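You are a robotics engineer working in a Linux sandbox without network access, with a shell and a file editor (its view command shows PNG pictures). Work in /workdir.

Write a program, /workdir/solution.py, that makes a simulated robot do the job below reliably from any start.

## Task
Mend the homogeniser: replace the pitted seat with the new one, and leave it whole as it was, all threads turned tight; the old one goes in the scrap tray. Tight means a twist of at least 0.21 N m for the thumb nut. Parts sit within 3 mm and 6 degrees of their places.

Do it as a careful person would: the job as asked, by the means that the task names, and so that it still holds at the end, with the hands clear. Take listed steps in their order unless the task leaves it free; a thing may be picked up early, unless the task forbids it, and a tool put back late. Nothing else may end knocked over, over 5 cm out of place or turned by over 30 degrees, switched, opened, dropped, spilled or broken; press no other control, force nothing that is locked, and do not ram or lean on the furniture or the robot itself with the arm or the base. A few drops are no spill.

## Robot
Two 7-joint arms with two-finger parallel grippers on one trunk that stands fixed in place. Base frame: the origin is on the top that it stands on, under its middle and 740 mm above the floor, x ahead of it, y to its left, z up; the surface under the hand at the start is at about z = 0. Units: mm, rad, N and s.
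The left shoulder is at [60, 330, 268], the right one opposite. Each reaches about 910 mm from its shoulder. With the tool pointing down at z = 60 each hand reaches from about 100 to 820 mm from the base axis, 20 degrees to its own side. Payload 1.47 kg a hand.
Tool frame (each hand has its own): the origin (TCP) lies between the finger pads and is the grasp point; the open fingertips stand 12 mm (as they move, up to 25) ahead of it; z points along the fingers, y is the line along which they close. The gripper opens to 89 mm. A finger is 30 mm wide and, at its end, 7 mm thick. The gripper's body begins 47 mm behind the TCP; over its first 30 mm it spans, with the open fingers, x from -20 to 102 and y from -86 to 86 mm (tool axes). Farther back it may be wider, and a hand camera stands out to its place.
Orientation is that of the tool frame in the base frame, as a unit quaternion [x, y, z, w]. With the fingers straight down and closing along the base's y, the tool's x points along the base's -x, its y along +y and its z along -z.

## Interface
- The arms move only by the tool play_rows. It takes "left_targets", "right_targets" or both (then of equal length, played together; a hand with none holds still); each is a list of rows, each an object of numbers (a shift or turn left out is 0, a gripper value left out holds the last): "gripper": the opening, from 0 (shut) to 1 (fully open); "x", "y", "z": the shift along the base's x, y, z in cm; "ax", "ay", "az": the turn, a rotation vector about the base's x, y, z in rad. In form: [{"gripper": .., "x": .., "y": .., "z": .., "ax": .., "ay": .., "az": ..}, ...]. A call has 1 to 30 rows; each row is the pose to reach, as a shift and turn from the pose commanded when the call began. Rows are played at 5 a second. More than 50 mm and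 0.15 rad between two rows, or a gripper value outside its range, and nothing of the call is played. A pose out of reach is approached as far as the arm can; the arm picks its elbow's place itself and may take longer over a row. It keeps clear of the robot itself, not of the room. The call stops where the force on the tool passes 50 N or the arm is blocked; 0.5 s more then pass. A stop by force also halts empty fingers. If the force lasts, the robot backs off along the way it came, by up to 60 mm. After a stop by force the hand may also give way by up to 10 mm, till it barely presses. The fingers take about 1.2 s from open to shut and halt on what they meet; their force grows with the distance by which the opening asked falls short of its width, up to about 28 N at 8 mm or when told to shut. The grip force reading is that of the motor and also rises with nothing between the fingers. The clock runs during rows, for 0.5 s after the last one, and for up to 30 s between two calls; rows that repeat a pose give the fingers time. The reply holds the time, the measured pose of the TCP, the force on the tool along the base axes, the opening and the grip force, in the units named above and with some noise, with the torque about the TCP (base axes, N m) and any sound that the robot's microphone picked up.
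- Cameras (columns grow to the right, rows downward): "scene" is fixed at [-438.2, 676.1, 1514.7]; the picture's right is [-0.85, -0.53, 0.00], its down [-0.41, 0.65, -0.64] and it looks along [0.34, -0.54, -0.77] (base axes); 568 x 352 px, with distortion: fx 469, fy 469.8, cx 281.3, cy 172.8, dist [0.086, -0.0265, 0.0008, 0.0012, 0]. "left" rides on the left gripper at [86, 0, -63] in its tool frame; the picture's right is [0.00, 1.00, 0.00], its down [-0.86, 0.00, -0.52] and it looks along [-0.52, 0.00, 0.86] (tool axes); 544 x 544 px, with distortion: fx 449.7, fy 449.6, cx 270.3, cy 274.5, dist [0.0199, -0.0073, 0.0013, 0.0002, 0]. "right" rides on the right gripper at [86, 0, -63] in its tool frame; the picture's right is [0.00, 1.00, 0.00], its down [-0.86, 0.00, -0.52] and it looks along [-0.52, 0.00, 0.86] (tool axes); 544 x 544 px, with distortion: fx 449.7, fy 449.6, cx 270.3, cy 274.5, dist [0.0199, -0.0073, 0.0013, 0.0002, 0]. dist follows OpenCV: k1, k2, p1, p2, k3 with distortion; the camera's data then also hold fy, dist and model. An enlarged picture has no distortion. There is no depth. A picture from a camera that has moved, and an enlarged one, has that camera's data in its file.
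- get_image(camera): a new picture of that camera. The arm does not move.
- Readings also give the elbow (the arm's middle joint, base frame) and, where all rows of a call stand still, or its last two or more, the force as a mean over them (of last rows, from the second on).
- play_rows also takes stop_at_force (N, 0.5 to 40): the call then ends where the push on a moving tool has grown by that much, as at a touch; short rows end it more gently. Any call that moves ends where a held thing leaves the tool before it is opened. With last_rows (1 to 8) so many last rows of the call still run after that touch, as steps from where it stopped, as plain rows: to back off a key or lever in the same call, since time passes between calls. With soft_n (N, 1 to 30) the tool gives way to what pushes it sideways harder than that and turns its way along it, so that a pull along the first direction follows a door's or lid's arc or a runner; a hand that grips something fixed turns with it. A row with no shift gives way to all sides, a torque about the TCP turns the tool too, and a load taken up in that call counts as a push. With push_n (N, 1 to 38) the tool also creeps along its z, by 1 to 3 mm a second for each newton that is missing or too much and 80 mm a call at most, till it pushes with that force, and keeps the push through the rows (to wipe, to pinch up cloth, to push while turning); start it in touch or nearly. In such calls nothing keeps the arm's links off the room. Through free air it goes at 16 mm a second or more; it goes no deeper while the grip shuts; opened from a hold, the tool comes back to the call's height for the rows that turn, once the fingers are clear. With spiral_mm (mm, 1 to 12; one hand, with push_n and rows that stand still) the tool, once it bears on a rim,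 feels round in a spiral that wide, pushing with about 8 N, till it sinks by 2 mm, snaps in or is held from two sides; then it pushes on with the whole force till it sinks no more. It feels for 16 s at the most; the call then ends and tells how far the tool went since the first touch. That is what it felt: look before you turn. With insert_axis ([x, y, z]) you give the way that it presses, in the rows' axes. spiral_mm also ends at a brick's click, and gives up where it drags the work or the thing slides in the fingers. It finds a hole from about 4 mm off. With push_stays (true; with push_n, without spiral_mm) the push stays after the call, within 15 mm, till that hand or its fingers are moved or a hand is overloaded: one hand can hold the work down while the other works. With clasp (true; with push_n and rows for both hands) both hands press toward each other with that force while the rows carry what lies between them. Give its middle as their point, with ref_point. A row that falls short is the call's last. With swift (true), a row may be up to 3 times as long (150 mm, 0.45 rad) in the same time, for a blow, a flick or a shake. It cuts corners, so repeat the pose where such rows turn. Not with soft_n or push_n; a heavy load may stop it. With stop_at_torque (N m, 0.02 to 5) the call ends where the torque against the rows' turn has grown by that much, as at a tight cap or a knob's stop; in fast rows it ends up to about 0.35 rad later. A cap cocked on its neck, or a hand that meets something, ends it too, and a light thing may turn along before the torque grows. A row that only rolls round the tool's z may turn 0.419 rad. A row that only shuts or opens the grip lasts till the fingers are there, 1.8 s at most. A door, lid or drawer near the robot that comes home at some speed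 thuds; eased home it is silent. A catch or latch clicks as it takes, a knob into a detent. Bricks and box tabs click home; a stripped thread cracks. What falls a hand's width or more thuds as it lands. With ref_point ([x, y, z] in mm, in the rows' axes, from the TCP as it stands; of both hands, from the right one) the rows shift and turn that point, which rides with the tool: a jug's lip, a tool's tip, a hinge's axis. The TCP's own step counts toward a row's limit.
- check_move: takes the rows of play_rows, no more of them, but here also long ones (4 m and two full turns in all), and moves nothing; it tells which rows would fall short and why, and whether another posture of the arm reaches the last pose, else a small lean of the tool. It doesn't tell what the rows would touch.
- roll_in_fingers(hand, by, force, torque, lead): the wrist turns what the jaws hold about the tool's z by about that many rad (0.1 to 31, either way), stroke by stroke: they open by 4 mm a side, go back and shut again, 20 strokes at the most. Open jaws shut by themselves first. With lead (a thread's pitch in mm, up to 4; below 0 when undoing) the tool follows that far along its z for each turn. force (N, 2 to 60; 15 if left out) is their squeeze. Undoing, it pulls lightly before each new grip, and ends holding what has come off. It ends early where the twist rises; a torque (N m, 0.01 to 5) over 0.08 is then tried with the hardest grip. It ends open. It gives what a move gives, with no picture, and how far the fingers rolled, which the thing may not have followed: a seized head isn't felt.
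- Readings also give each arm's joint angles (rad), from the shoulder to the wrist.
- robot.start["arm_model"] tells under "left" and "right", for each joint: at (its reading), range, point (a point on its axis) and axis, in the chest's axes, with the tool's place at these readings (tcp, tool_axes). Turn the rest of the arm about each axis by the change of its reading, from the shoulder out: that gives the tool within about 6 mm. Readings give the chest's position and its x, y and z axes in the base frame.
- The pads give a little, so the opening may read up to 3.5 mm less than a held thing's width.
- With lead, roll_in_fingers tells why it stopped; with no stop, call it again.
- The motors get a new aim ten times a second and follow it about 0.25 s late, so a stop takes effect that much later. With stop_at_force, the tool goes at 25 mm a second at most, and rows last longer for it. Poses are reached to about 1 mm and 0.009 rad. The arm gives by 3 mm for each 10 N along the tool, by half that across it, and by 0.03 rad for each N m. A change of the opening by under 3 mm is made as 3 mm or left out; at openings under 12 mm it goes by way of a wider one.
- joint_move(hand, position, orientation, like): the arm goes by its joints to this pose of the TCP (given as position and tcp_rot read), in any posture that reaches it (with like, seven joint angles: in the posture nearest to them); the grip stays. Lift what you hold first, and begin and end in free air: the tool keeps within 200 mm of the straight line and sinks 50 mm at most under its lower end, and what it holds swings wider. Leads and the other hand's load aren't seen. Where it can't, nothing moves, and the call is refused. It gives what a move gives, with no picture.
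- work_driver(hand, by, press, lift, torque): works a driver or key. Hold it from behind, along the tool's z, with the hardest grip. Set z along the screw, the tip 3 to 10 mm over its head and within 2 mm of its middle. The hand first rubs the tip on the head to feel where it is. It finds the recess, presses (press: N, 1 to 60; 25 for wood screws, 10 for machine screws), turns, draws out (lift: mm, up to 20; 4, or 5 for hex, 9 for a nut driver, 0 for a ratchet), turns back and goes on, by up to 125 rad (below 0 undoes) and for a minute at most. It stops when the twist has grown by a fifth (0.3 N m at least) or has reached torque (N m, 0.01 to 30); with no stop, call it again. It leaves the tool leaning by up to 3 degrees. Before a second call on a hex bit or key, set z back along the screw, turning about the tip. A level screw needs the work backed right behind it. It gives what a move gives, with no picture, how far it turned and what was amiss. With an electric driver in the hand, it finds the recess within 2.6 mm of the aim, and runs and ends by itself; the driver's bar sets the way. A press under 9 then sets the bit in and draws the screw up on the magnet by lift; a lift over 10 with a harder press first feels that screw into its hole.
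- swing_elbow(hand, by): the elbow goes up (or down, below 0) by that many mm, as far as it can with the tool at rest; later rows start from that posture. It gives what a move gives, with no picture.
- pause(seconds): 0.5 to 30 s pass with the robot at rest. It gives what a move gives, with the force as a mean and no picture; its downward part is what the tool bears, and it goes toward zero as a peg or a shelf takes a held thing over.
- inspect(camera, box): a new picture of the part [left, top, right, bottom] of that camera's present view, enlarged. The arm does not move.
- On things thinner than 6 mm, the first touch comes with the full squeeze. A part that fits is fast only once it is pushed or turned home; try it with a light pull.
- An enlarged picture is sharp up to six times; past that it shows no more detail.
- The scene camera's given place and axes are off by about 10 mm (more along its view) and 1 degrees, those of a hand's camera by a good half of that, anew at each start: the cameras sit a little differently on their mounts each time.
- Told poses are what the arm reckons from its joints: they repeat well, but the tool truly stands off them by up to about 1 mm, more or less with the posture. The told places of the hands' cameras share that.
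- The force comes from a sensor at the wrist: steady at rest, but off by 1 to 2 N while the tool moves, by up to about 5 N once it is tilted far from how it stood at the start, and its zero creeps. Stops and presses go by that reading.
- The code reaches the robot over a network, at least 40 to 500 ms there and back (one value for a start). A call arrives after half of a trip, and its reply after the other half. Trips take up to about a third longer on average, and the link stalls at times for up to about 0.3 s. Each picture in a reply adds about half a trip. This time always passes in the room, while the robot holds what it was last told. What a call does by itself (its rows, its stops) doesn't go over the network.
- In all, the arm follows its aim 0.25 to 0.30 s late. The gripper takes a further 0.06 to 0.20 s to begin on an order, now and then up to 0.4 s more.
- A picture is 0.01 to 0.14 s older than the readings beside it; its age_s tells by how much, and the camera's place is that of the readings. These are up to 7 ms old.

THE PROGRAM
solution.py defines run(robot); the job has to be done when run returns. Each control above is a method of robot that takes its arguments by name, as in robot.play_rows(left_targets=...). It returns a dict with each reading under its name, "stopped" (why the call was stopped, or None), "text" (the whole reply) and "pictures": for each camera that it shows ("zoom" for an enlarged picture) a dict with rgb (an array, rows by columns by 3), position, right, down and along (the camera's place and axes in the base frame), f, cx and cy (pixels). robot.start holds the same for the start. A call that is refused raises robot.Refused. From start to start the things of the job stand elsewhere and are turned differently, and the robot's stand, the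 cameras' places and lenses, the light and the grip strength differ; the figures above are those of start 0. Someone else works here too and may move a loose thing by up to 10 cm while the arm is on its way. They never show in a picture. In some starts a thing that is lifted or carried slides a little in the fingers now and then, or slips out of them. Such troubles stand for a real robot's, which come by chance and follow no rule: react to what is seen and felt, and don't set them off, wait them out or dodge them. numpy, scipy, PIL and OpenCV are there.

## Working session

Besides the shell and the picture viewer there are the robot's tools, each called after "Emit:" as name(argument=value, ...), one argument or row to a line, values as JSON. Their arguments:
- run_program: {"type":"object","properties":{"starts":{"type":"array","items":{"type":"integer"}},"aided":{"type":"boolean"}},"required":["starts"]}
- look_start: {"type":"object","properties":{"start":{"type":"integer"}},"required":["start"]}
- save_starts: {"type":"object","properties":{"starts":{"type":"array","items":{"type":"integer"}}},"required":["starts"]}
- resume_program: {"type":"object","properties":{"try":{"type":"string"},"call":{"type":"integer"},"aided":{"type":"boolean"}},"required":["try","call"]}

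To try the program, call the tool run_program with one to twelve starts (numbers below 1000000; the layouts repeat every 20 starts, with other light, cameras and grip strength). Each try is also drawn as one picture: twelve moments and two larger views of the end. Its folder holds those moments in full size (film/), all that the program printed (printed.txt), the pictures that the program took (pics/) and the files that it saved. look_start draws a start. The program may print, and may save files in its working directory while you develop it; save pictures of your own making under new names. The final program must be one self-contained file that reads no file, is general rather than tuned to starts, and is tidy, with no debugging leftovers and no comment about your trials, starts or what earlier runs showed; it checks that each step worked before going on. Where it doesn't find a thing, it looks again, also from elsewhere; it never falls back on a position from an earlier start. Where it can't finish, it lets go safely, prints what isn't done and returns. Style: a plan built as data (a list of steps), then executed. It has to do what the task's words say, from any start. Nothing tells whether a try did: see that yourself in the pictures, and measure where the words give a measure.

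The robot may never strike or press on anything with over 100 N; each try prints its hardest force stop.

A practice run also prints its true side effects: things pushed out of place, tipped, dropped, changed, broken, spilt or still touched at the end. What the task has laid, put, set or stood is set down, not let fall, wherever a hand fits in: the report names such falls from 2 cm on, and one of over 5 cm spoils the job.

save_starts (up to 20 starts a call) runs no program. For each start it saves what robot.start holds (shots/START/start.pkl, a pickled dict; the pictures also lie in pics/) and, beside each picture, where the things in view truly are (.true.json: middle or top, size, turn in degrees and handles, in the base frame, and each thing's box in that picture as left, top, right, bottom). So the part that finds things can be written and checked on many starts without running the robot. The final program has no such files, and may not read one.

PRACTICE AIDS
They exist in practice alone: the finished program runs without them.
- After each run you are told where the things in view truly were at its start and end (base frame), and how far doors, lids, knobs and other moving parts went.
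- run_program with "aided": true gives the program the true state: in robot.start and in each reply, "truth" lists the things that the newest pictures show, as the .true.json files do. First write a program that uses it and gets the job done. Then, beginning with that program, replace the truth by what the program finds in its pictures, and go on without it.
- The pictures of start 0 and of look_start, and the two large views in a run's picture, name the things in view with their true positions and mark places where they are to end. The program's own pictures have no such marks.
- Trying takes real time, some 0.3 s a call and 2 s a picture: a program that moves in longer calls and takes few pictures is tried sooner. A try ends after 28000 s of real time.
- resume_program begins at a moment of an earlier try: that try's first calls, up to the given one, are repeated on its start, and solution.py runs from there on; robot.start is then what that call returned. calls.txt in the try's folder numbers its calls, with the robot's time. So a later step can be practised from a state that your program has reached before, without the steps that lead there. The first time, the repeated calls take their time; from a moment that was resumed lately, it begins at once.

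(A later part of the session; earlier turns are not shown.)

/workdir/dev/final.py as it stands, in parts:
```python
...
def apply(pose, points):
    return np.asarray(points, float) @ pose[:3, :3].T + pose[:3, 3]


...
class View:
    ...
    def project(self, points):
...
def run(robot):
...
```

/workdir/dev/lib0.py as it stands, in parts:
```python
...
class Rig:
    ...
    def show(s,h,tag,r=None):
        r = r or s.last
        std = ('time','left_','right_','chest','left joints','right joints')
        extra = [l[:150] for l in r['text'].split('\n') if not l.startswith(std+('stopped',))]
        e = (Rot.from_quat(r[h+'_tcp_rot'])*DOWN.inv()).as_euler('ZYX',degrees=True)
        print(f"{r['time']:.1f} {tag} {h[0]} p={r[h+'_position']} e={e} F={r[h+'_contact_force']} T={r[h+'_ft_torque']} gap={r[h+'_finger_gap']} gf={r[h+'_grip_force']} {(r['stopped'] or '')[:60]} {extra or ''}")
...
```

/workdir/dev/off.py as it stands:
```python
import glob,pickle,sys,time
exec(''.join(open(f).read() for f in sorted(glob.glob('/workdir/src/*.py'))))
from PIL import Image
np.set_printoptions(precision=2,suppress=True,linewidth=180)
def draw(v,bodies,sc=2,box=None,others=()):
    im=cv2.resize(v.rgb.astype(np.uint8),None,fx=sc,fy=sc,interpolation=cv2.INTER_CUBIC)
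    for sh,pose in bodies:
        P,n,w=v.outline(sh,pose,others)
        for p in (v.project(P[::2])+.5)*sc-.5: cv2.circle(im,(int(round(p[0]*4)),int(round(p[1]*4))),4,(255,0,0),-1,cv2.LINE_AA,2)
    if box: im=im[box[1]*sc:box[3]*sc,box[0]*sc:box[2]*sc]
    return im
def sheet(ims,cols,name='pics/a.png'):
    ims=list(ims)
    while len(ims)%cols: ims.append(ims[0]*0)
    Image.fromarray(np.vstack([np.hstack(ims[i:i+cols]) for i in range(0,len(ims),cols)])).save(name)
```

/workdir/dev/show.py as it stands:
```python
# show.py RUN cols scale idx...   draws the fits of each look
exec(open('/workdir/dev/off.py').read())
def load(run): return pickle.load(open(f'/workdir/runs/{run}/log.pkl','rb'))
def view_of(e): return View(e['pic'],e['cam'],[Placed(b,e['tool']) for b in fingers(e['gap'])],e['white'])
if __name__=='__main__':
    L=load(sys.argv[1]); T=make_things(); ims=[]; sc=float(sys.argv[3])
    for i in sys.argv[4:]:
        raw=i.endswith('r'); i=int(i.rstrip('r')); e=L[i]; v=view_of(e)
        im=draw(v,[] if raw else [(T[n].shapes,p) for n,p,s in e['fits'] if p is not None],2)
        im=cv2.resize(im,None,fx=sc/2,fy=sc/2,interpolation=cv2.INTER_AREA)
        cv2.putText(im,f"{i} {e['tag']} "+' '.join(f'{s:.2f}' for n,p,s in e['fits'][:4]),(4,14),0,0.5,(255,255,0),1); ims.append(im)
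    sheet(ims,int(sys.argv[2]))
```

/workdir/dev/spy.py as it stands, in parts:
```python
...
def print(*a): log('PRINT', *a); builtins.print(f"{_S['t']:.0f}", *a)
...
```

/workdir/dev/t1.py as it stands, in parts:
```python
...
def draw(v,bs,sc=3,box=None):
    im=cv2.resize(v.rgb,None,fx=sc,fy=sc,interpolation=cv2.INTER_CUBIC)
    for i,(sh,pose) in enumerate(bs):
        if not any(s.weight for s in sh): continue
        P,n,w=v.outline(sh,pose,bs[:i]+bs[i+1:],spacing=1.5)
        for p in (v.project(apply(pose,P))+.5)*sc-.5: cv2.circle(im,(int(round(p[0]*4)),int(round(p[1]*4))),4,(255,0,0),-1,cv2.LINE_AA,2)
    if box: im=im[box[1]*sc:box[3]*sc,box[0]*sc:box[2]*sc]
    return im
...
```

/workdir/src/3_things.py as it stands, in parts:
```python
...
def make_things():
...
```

```bash
cd /workdir && cat >> dev/show.py <<'E'
def crop(run,i,half=60,sc=4,name=None,raw=False,T=make_things()):
    e=load(run)[i]; v=view_of(e); F=[f for f in e['fits'] if f[1] is not None and (name is None or f[0]==name)]; n,p,s=F[0] if name else F[-1]
    c=np.clip(v.project(apply(p,T[n].middle)),half,544-half).astype(int)
    im=draw(v,[] if raw else [(T[n].shapes,p)],sc,(c[0]-half,c[1]-half,c[0]+half,c[1]+half)).copy()
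    cv2.putText(im,f"{run[4:]} {i} {n} {s:.2f}",(4,14),0,0.5,(255,255,0),1); return im
E
python3 - <<'E'
__name__='x'
exec(open('dev/show.py').read())
sheet([crop('014_start9',30,40,5,'new seat',r) for r in (1,0)]+[crop('014_start14',30,40,5,'new seat',r) for r in (1,0)]+[crop('014_start16',34,100,2,'new seat',r) for r in (1,0)]+[crop('014_start9',28,100,2,'pitted seat',r) for r in (1,0)]+[crop('014_start9',29,40,5,'pitted seat',r) for r in (1,0)]+[crop('014_start14',35,40,5,'new seat',r) for r in (1,0)],4)
E
awk '$1>=490 && $1<=527' runs/014_start16/log.txt | sed 's/ J\[[^]]*\]//' | cut -c1-150
```

```text
 491.1   #220 r play4 [392.9,-607.7,76.2] h-37 F[-0.9,0.0,0.3] Tz-0.02 g41.5  
 492.4   #221 r play3 [391.0,-605.5,129.9] h-37 F[-0.4,-0.4,0.4] Tz-0.01 g41.5  
 492.4   look 29
 492.4     see scrap tray 0.92 (391.4,-605.4,-0.0 y-66.9 t0.0) err [ 0.4 -1.4 -0.5] true yaw -67.0 tilt 0 
 492.4     see pitted seat 0.75 (394.6,-608.0,4.0 y-36.9 t0.0) err [-0.3 -0.1  0. ] true yaw 143.0 tilt 0 
 492.4 STEP fit new seat cpu 26
 496.7   #223 r play16 [330.0,-619.8,399.7] h0 F[-0.6,0.0,0.6] Tz0.0 g41.5  
 502.6   #224 l play26 [345.5,168.0,130.3] h-28 F[-0.2,-0.4,-0.3] Tz0.0 g42.3  
 502.6   look 30
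 502.6     see spares tray 0.89 (353.3,163.5,-0.0 y-88.2 t0.0) err [ 1.3  0.5 -0.5] true yaw -89.0 tilt 0 
 502.6     see new seat 0.56 (344.9,163.1,4.0 y-88.2 t0.0) err [0.9 0.  0. ] true yaw -89.0 tilt 0 
 503.9   #226 l play1 [344.0,162.9,130.1] h-29 F[-0.1,-0.5,-0.3] Tz0.0 g42.3  
 505.1   #227 l play3 [344.2,162.4,57.5] h-29 F[0.3,-0.4,0.0] Tz0.01 g42.3  
 507.0   #228 l play6 [344.2,162.3,36.8] h-29 F[0.2,-0.5,-0.2] Tz0.02 g42.3  
 508.4   #229 l play1 [344.3,162.2,36.9] h-29 F[0.1,-0.9,0.0] Tz0.02 g23.5  
 510.3   #230 l play6 [344.4,162.8,62.9] h-29 F[0.1,-0.8,-0.8] Tz0.0 g23.5  
 515.6   #231 l play23 [234.8,-142.2,161.4] h-119 F[0.0,-0.4,-0.4] Tz0.01 g23.5  
 515.6   look 31
 515.6     see block 0.89 (235.4,-140.0,0.0 y61.2 t0.0) err [ 1.4  1.  -0.5] true yaw -119.0 tilt 0 
 515.6     see new seat 0.87 (236.3,-138.7,125.7 y-119.5 t0.7) err [ 2.3  3.4 -2.3] true yaw -179.0 tilt 0 HELD
 517.0   #233 l play1 [233.8,-144.5,163.8] h-119 F[0.1,-0.6,-0.9] Tz0.01 g23.5  
 517.0   look 32
 517.0     see block 0.85 (235.5,-139.9,0.0 y61.2 t0.0) err [ 1.5  1.1 -0.5] true yaw -119.0 tilt 0 
 517.0     see new seat 0.91 (235.4,-140.7,128.5 y-118.9 t0.2) err [ 2.4  3.2 -2.5] true yaw -179.0 tilt 1 HELD
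 518.5   #235 l play1 [233.9,-142.3,162.0] h-119 F[0.2,-0.9,-0.6] Tz0.01 g23.5  
 518.5   look 33
 518.5     see block 0.88 (235.3,-140.3,0.0 y61.2 t0.0) err [ 1.3  0.7 -0.5] true yaw -119.0 tilt 0 
 518.5     see new seat 0.90 (235.4,-139.3,126.9 y-118.9 t0.2) err [ 2.4  3.7 -2.1] true yaw -179.0 tilt 1 HELD
 520.0   #237 l play1 [233.1,-143.9,163.6] h-119 F[0.2,-0.6,-1.2] Tz0.01 g23.5  
 526.4   #238 l play28 [233.7,-144.5,62.7] h-119 F[-0.1,-1.0,0.2] Tz0.01 g23.5 stopped in row 28 (left hand): the force on the tool changed by as much
```

View /workdir/pics/a.png

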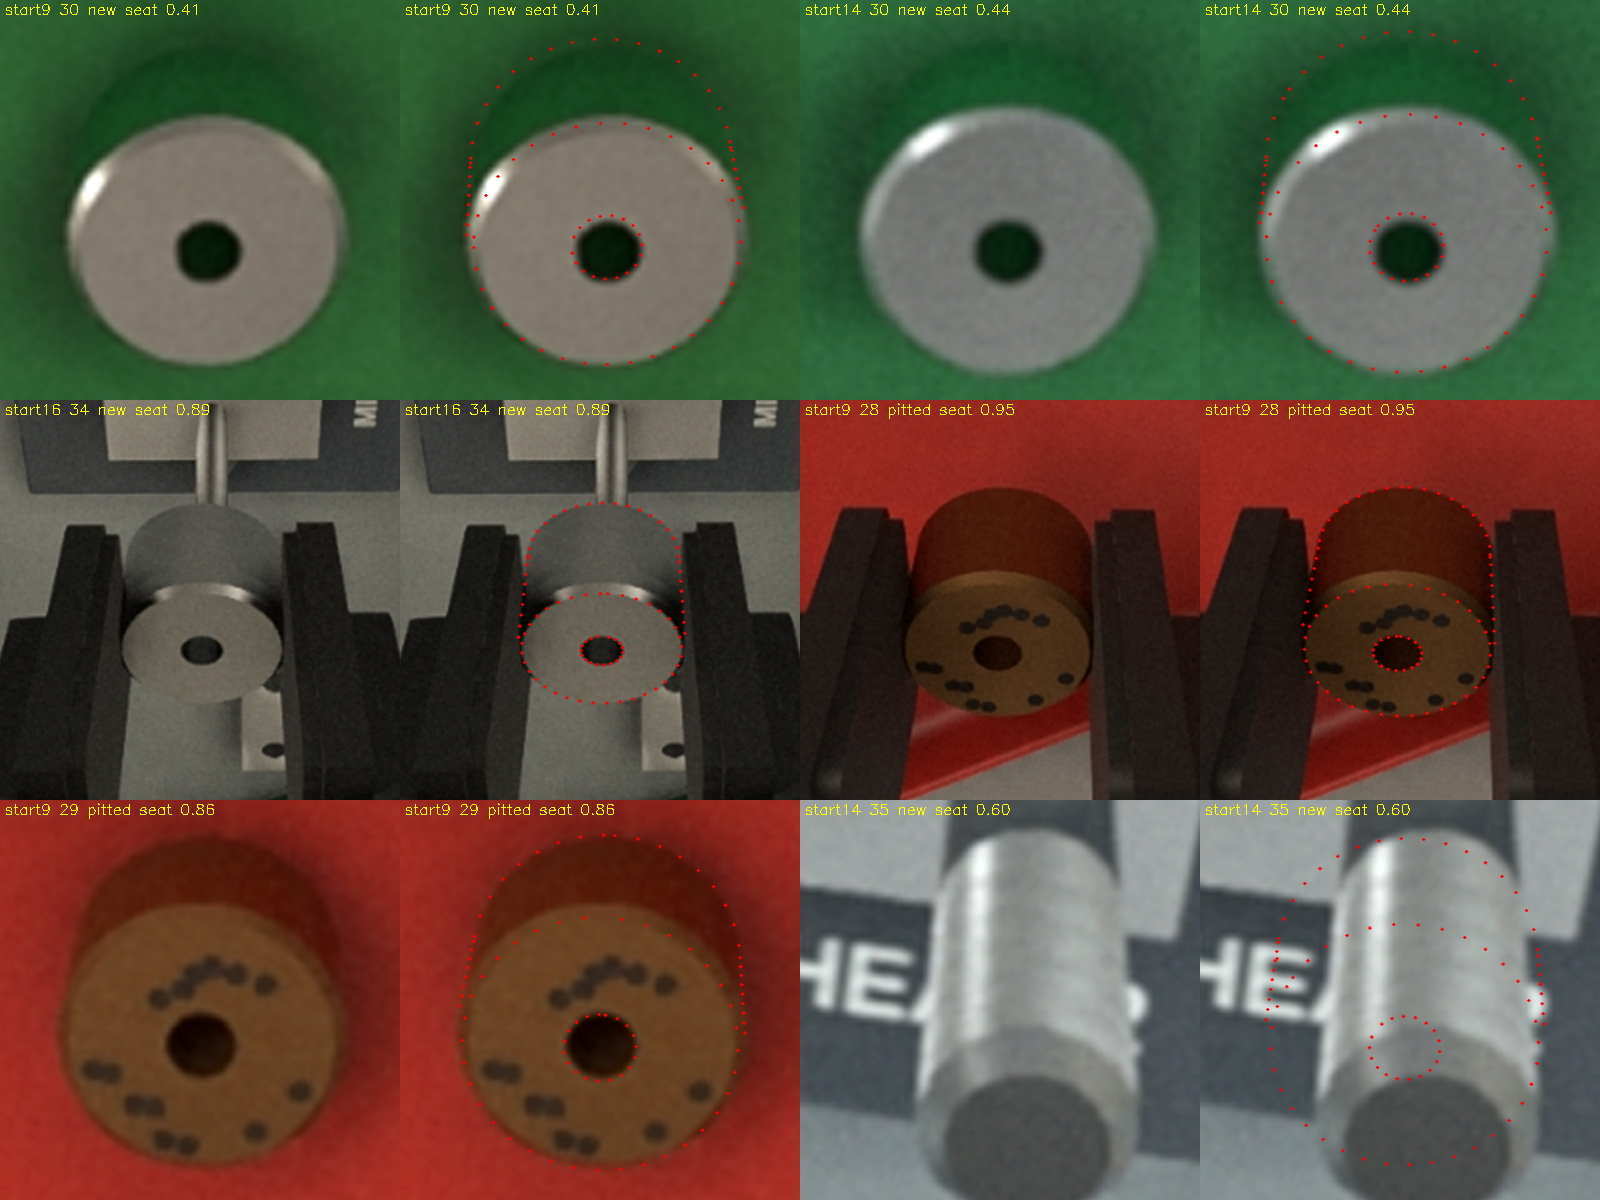

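```bash
cd /workdir && s(){ awk -v a=$2 -v b=$3 '$1>=a && $1<=b' runs/$1/log.txt | grep -v "$4" | sed 's/ J\[[^]]*\]//; s/stopped in row/row/; s/the force on the tool changed.*/force/; s/ true yaw / ty/' | cut -c1-150; }; s 014_start16 632 830 "  #\|look\|see block" | tail -42; s 014_start16 770 815 "see\|look" | head -30
```

```text
 657.0     see new seat 0.87 (235.6,-138.4,125.3 y-119.2 t1.3) err [ 1.7  2.7 -1.7] ty-178.0 tilt 0 HELD
 658.4     see new seat 0.88 (235.7,-139.7,128.2 y-118.7 t0.4) err [ 2.6  3.2 -2.8] ty-178.0 tilt 1 HELD
 667.9     see new seat 0.88 (235.2,-139.9,128.0 y-118.6 t0.3) err [ 2.1  3.  -2. ] ty-178.0 tilt 1 HELD
 669.2     see new seat 0.87 (236.1,-140.5,127.7 y-119.1 t0.2) err [ 3.   3.5 -2.3] ty-178.0 tilt 1 HELD
 670.7     see new seat 0.89 (235.0,-139.8,128.7 y-118.6 t0.5) err [ 2.1  3.1 -2.3] ty-178.0 tilt 1 HELD
 681.1     see new seat 0.87 (235.4,-140.8,128.7 y-118.7 t1.2) err [ 2.4  2.3 -1.3] ty-178.0 tilt 0 HELD
 682.5     see new seat 0.89 (236.3,-139.1,127.4 y-119.2 t0.7) err [ 2.2  3.8 -2.6] ty-178.0 tilt 1 HELD
 683.9     see new seat 0.89 (236.0,-139.1,128.2 y-118.7 t0.1) err [ 2.   2.8 -1.8] ty-178.0 tilt 1 HELD
 693.9     see new seat 0.89 (235.7,-139.2,127.9 y-118.7 t0.2) err [ 2.7  3.8 -2.1] ty-178.0 tilt 0 HELD
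 695.3     see new seat 0.89 (234.9,-141.3,127.3 y-118.7 t0.2) err [ 2.9  3.7 -2.7] ty-178.0 tilt 0 HELD
 696.7     see new seat 0.88 (234.8,-141.3,128.3 y-119.2 t0.2) err [ 2.8  3.7 -2.7] ty-178.0 tilt 0 HELD
 706.4     see new seat 0.87 (234.8,-141.4,128.2 y-119.2 t0.6) err [ 2.8  3.6 -1.8] ty-178.0 tilt 0 HELD
 707.9     see new seat 0.88 (234.2,-139.9,127.6 y-118.7 t0.1) err [ 2.2  3.  -2.4] ty-177.0 tilt 1 HELD
 709.2     see new seat 0.88 (235.0,-139.1,128.3 y-118.7 t0.1) err [ 2.9  3.8 -2.7] ty-177.0 tilt 1 HELD
 719.5     see new seat 0.88 (234.9,-139.9,128.2 y-119.2 t0.1) err [ 2.8  3.1 -1.8] ty-178.0 tilt 1 HELD
 720.9     see new seat 0.89 (236.0,-140.6,127.8 y-118.7 t0.2) err [ 3.   3.4 -2.2] ty-177.0 tilt 1 HELD
 730.5     see new seat 0.88 (235.9,-140.7,128.2 y-118.7 t0.5) err [ 2.9  3.3 -2.8] ty-177.0 tilt 0 HELD
 731.9     see new seat 0.87 (236.8,-139.0,128.6 y-118.7 t0.3) err [ 2.8  3.9 -2.4] ty-177.0 tilt 1 HELD
 733.2     see new seat 0.87 (236.1,-138.3,127.7 y-119.2 t0.2) err [ 3.1  3.7 -2.3] ty-178.0 tilt 1 HELD
 745.2     see new seat 0.81 (235.2,-140.2,22.9 y61.2 t0.0) err [ 1.2  1.9 -1.1] ty-177.0 tilt 0 
 745.2 STEP fit guide cpu 44
 763.5     see guide 0.67 (202.0,41.0,-0.0 y60.5 t0.0) err [ 1. -1. -0.] ty-119.0 tilt 0 
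 777.4     see guide 0.75 (235.2,-141.4,127.1 y60.9 t0.0) err [ 0.2 -1.4 -0.9] ty-119.0 tilt 0 HELD
 778.9     see guide 0.75 (235.9,-142.0,128.2 y60.9 t0.2) err [ 0.9 -0.9 -0.8] ty-119.0 tilt 0 HELD
 780.5     see guide 0.75 (234.5,-141.7,127.8 y60.4 t0.2) err [ 0.5 -0.7 -0.2] ty-119.0 tilt 0 HELD
 785.6     see guide 0.77 (235.9,-142.1,129.1 y60.4 t0.5) err [ 0.8 -1.2 -0.9] ty-119.0 tilt 1 HELD
 787.1     see guide 0.77 (235.4,-142.4,127.4 y61.0 t0.0) err [ 0.4 -1.4 -0.6] ty-119.0 tilt 0 HELD
 788.6     see guide 0.78 (235.2,-141.2,127.9 y60.4 t0.0) err [ 0.2 -1.2 -0.1] ty-119.0 tilt 0 HELD
 800.2     see guide 0.93 (235.7,-142.1,29.1 y60.5 t0.3) err [ 0.7 -1.  -0.9] ty-119.0 tilt 0 
 800.2 STEP fit plunger cpu 48
 802.2     see guide 0.94 (235.7,-142.0,29.4 y60.5 t0.1) err [ 0.7 -0.9 -0.6] ty-119.0 tilt 0 
 802.2     see plunger 0.63 (235.7,-141.9,42.5 y60.5 t0.1) err [ 0.6 -0.9  0.5] ty-119.0 tilt 0 
 802.2 STEP fit spring cpu 48
 804.3     see guide 0.96 (235.7,-142.0,29.4 y60.5 t0.2) err [ 0.7 -0.9 -0.6] ty-119.0 tilt 0 
 804.3     see plunger 0.63 (235.7,-141.9,42.5 y60.5 t0.2) err [ 0.6 -0.8  0.5] ty-119.0 tilt 0 
 804.3     see spring 0.62 (235.7,-141.9,67.7 y60.5 t0.2) err [ 0.7 -0.9 -2.3] ty-119.0 tilt 0 
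 806.0     see guide 0.96 (235.7,-142.0,29.4 y60.5 t0.1) err [ 0.7 -0.9 -0.6] ty-119.0 tilt 0 
 806.0     see plunger 0.59 (235.7,-141.9,42.5 y60.5 t0.1) err [ 0.6 -0.8  0.5] ty-119.0 tilt 0 
 806.0     see spring 0.65 (235.7,-141.9,67.7 y60.5 t0.1) err [ 0.7 -0.9 -2.3] ty-119.0 tilt 0 
 818.5     see spring 0.57 (232.2,-149.1,123.7 y60.7 t3.9) err [-3.4 -6.4 -6.3] ty-119.0 tilt 0 HELD
 820.2     see spring 0.62 (233.1,-146.6,119.3 y60.3 t5.3) err [ -5.5 -12.4 -16.7] ty-120.0 tilt 4 HELD
 822.2     see spring 0.59 (235.9,-141.3,127.9 y60.3 t0.6) err [ -6.  -13.1 -14.1] ty-120.0 tilt 1 HELD
 770.4   #363 r play20 [202.3,41.3,37.0] h61 F[0.2,-0.3,0.5] Tz-0.02 g55.7  
 771.9   #364 r play1 [201.9,41.1,37.5] h61 F[-0.3,-0.2,0.5] Tz0.0 g38.0  
 773.7   #365 r play6 [202.0,40.8,67.4] h61 F[-0.4,-0.3,-1.6] Tz-0.01 g38.0  
 777.4   #366 r play15 [235.0,-139.9,165.2] h61 F[-0.6,-0.2,-1.9] Tz0.0 g38.0  
 778.9   #368 r play1 [235.7,-140.6,165.7] h61 F[-0.7,-0.2,-1.8] Tz0.0 g38.0  
 780.5   #370 r play1 [234.4,-140.6,165.8] h61 F[-0.9,-0.4,-1.7] Tz-0.01 g38.0  
 781.8   #372 r play1 [234.9,-141.6,165.7] h61 F[-0.8,-0.3,-1.9] Tz-0.02 g38.0  
 784.3   #373 r play26 [235.4,-140.9,136.9] h61 F[-0.5,-1.0,-1.8] Tz0.0 g38.0 row 9 (right hand): force
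 785.6   #374 r play3 [235.2,-141.2,167.0] h61 F[-0.2,-0.6,-1.8] Tz-0.01 g38.0  
 787.1   #376 r play1 [235.2,-141.0,165.8] h61 F[-0.6,0.4,-1.6] Tz-0.01 g38.0  
 788.6   #378 r play1 [234.8,-139.9,165.7] h61 F[-0.2,0.0,-1.7] Tz-0.01 g38.0  
 790.0   #380 r play1 [234.9,-141.4,165.9] h61 F[-0.6,-0.4,-2.0] Tz-0.01 g38.0  
 796.1   #381 r play26 [235.8,-140.8,67.5] h61 F[-0.5,-0.4,-0.8] Tz-0.01 g38.0 row 26 (right hand): force
 797.4   #382 r play1 [235.0,-141.6,67.5] h61 F[-0.2,-0.5,0.4] Tz-0.01 g55.7  
 798.9   #383 r play4 [234.6,-141.8,107.2] h61 F[-0.4,-0.6,0.5] Tz-0.01 g55.7  
 800.2   #384 r play3 [235.6,-142.1,190.4] h61 F[-0.7,-0.3,0.2] Tz-0.01 g55.7  
 800.2 STEP fit plunger cpu 48
 802.2   #386 r play1 [235.6,-142.0,190.3] h61 F[-0.5,-0.2,0.2] Tz-0.01 g25.5  
 802.2 STEP fit spring cpu 48
 804.3   #388 r play1 [235.6,-142.0,190.3] h61 F[-0.5,-0.3,0.2] Tz-0.01 g38.9  
 806.0   #390 r play1 [235.6,-142.0,190.3] h61 F[-0.6,-0.3,0.3] Tz-0.01 g38.9  
 807.8   #392 r play1 [235.6,-142.0,190.3] h61 F[-0.6,-0.3,0.3] Tz-0.01 g38.9  
 808.9   #393 r play2 [235.6,-142.0,156.1] h61 F[-0.1,-0.5,0.8] Tz-0.01 g38.9  
 812.5   #394 r play15 [235.7,-142.0,99.6] h61 F[-0.2,-0.4,0.6] Tz-0.01 g38.9  
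 814.0   #395 r play1 [235.7,-142.0,99.7] h61 F[-0.3,-0.4,0.8] Tz-0.01 g20.3  
```

```bash
cd /workdir && python3 - <<'E'
__name__='x'
exec(open('dev/show.py').read())
L=load('014_start16')
idx=lambda n,held=None:[i for i,e in enumerate(L) for f in e['fits'] if f[0]==n and f[2]>.5 and (held is None or (e['belief'][n][0]=='HAND')==held)]
print(idx('spring'),idx('plunger'),idx('guide',True),idx('first nut'),idx('yoke'))
r='014_start16'
i=idx('spring')[0]
sheet([crop(r,i,50,4,'spring',1),crop(r,i,50,4,'spring'),crop(r,i,100,2,'plunger'),crop(r,idx('guide',False)[1],100,2,'guide'),
 crop(r,idx('first nut',True)[0],100,2,'first nut',1),crop(r,idx('first nut',True)[0],100,2,'first nut'),crop(r,idx('first nut',False)[1],50,4,'first nut',1),crop(r,idx('first nut',False)[1],50,4,'first nut'),
 crop(r,idx('guide',True)[1],200,1,'guide'),crop(r,idx('yoke',True)[0],200,1,'yoke'),crop(r,idx('yoke',False)[1],100,2,'yoke'),crop(r,idx('yoke',False)[0],100,2,'yoke')],4)
E
```

```text
[84, 85, 86, 87, 88] [83, 84, 85, 89, 95, 101, 107, 113] [24, 76, 77, 78, 79, 80, 81] [14, 15, 16] [20, 21, 22]
```

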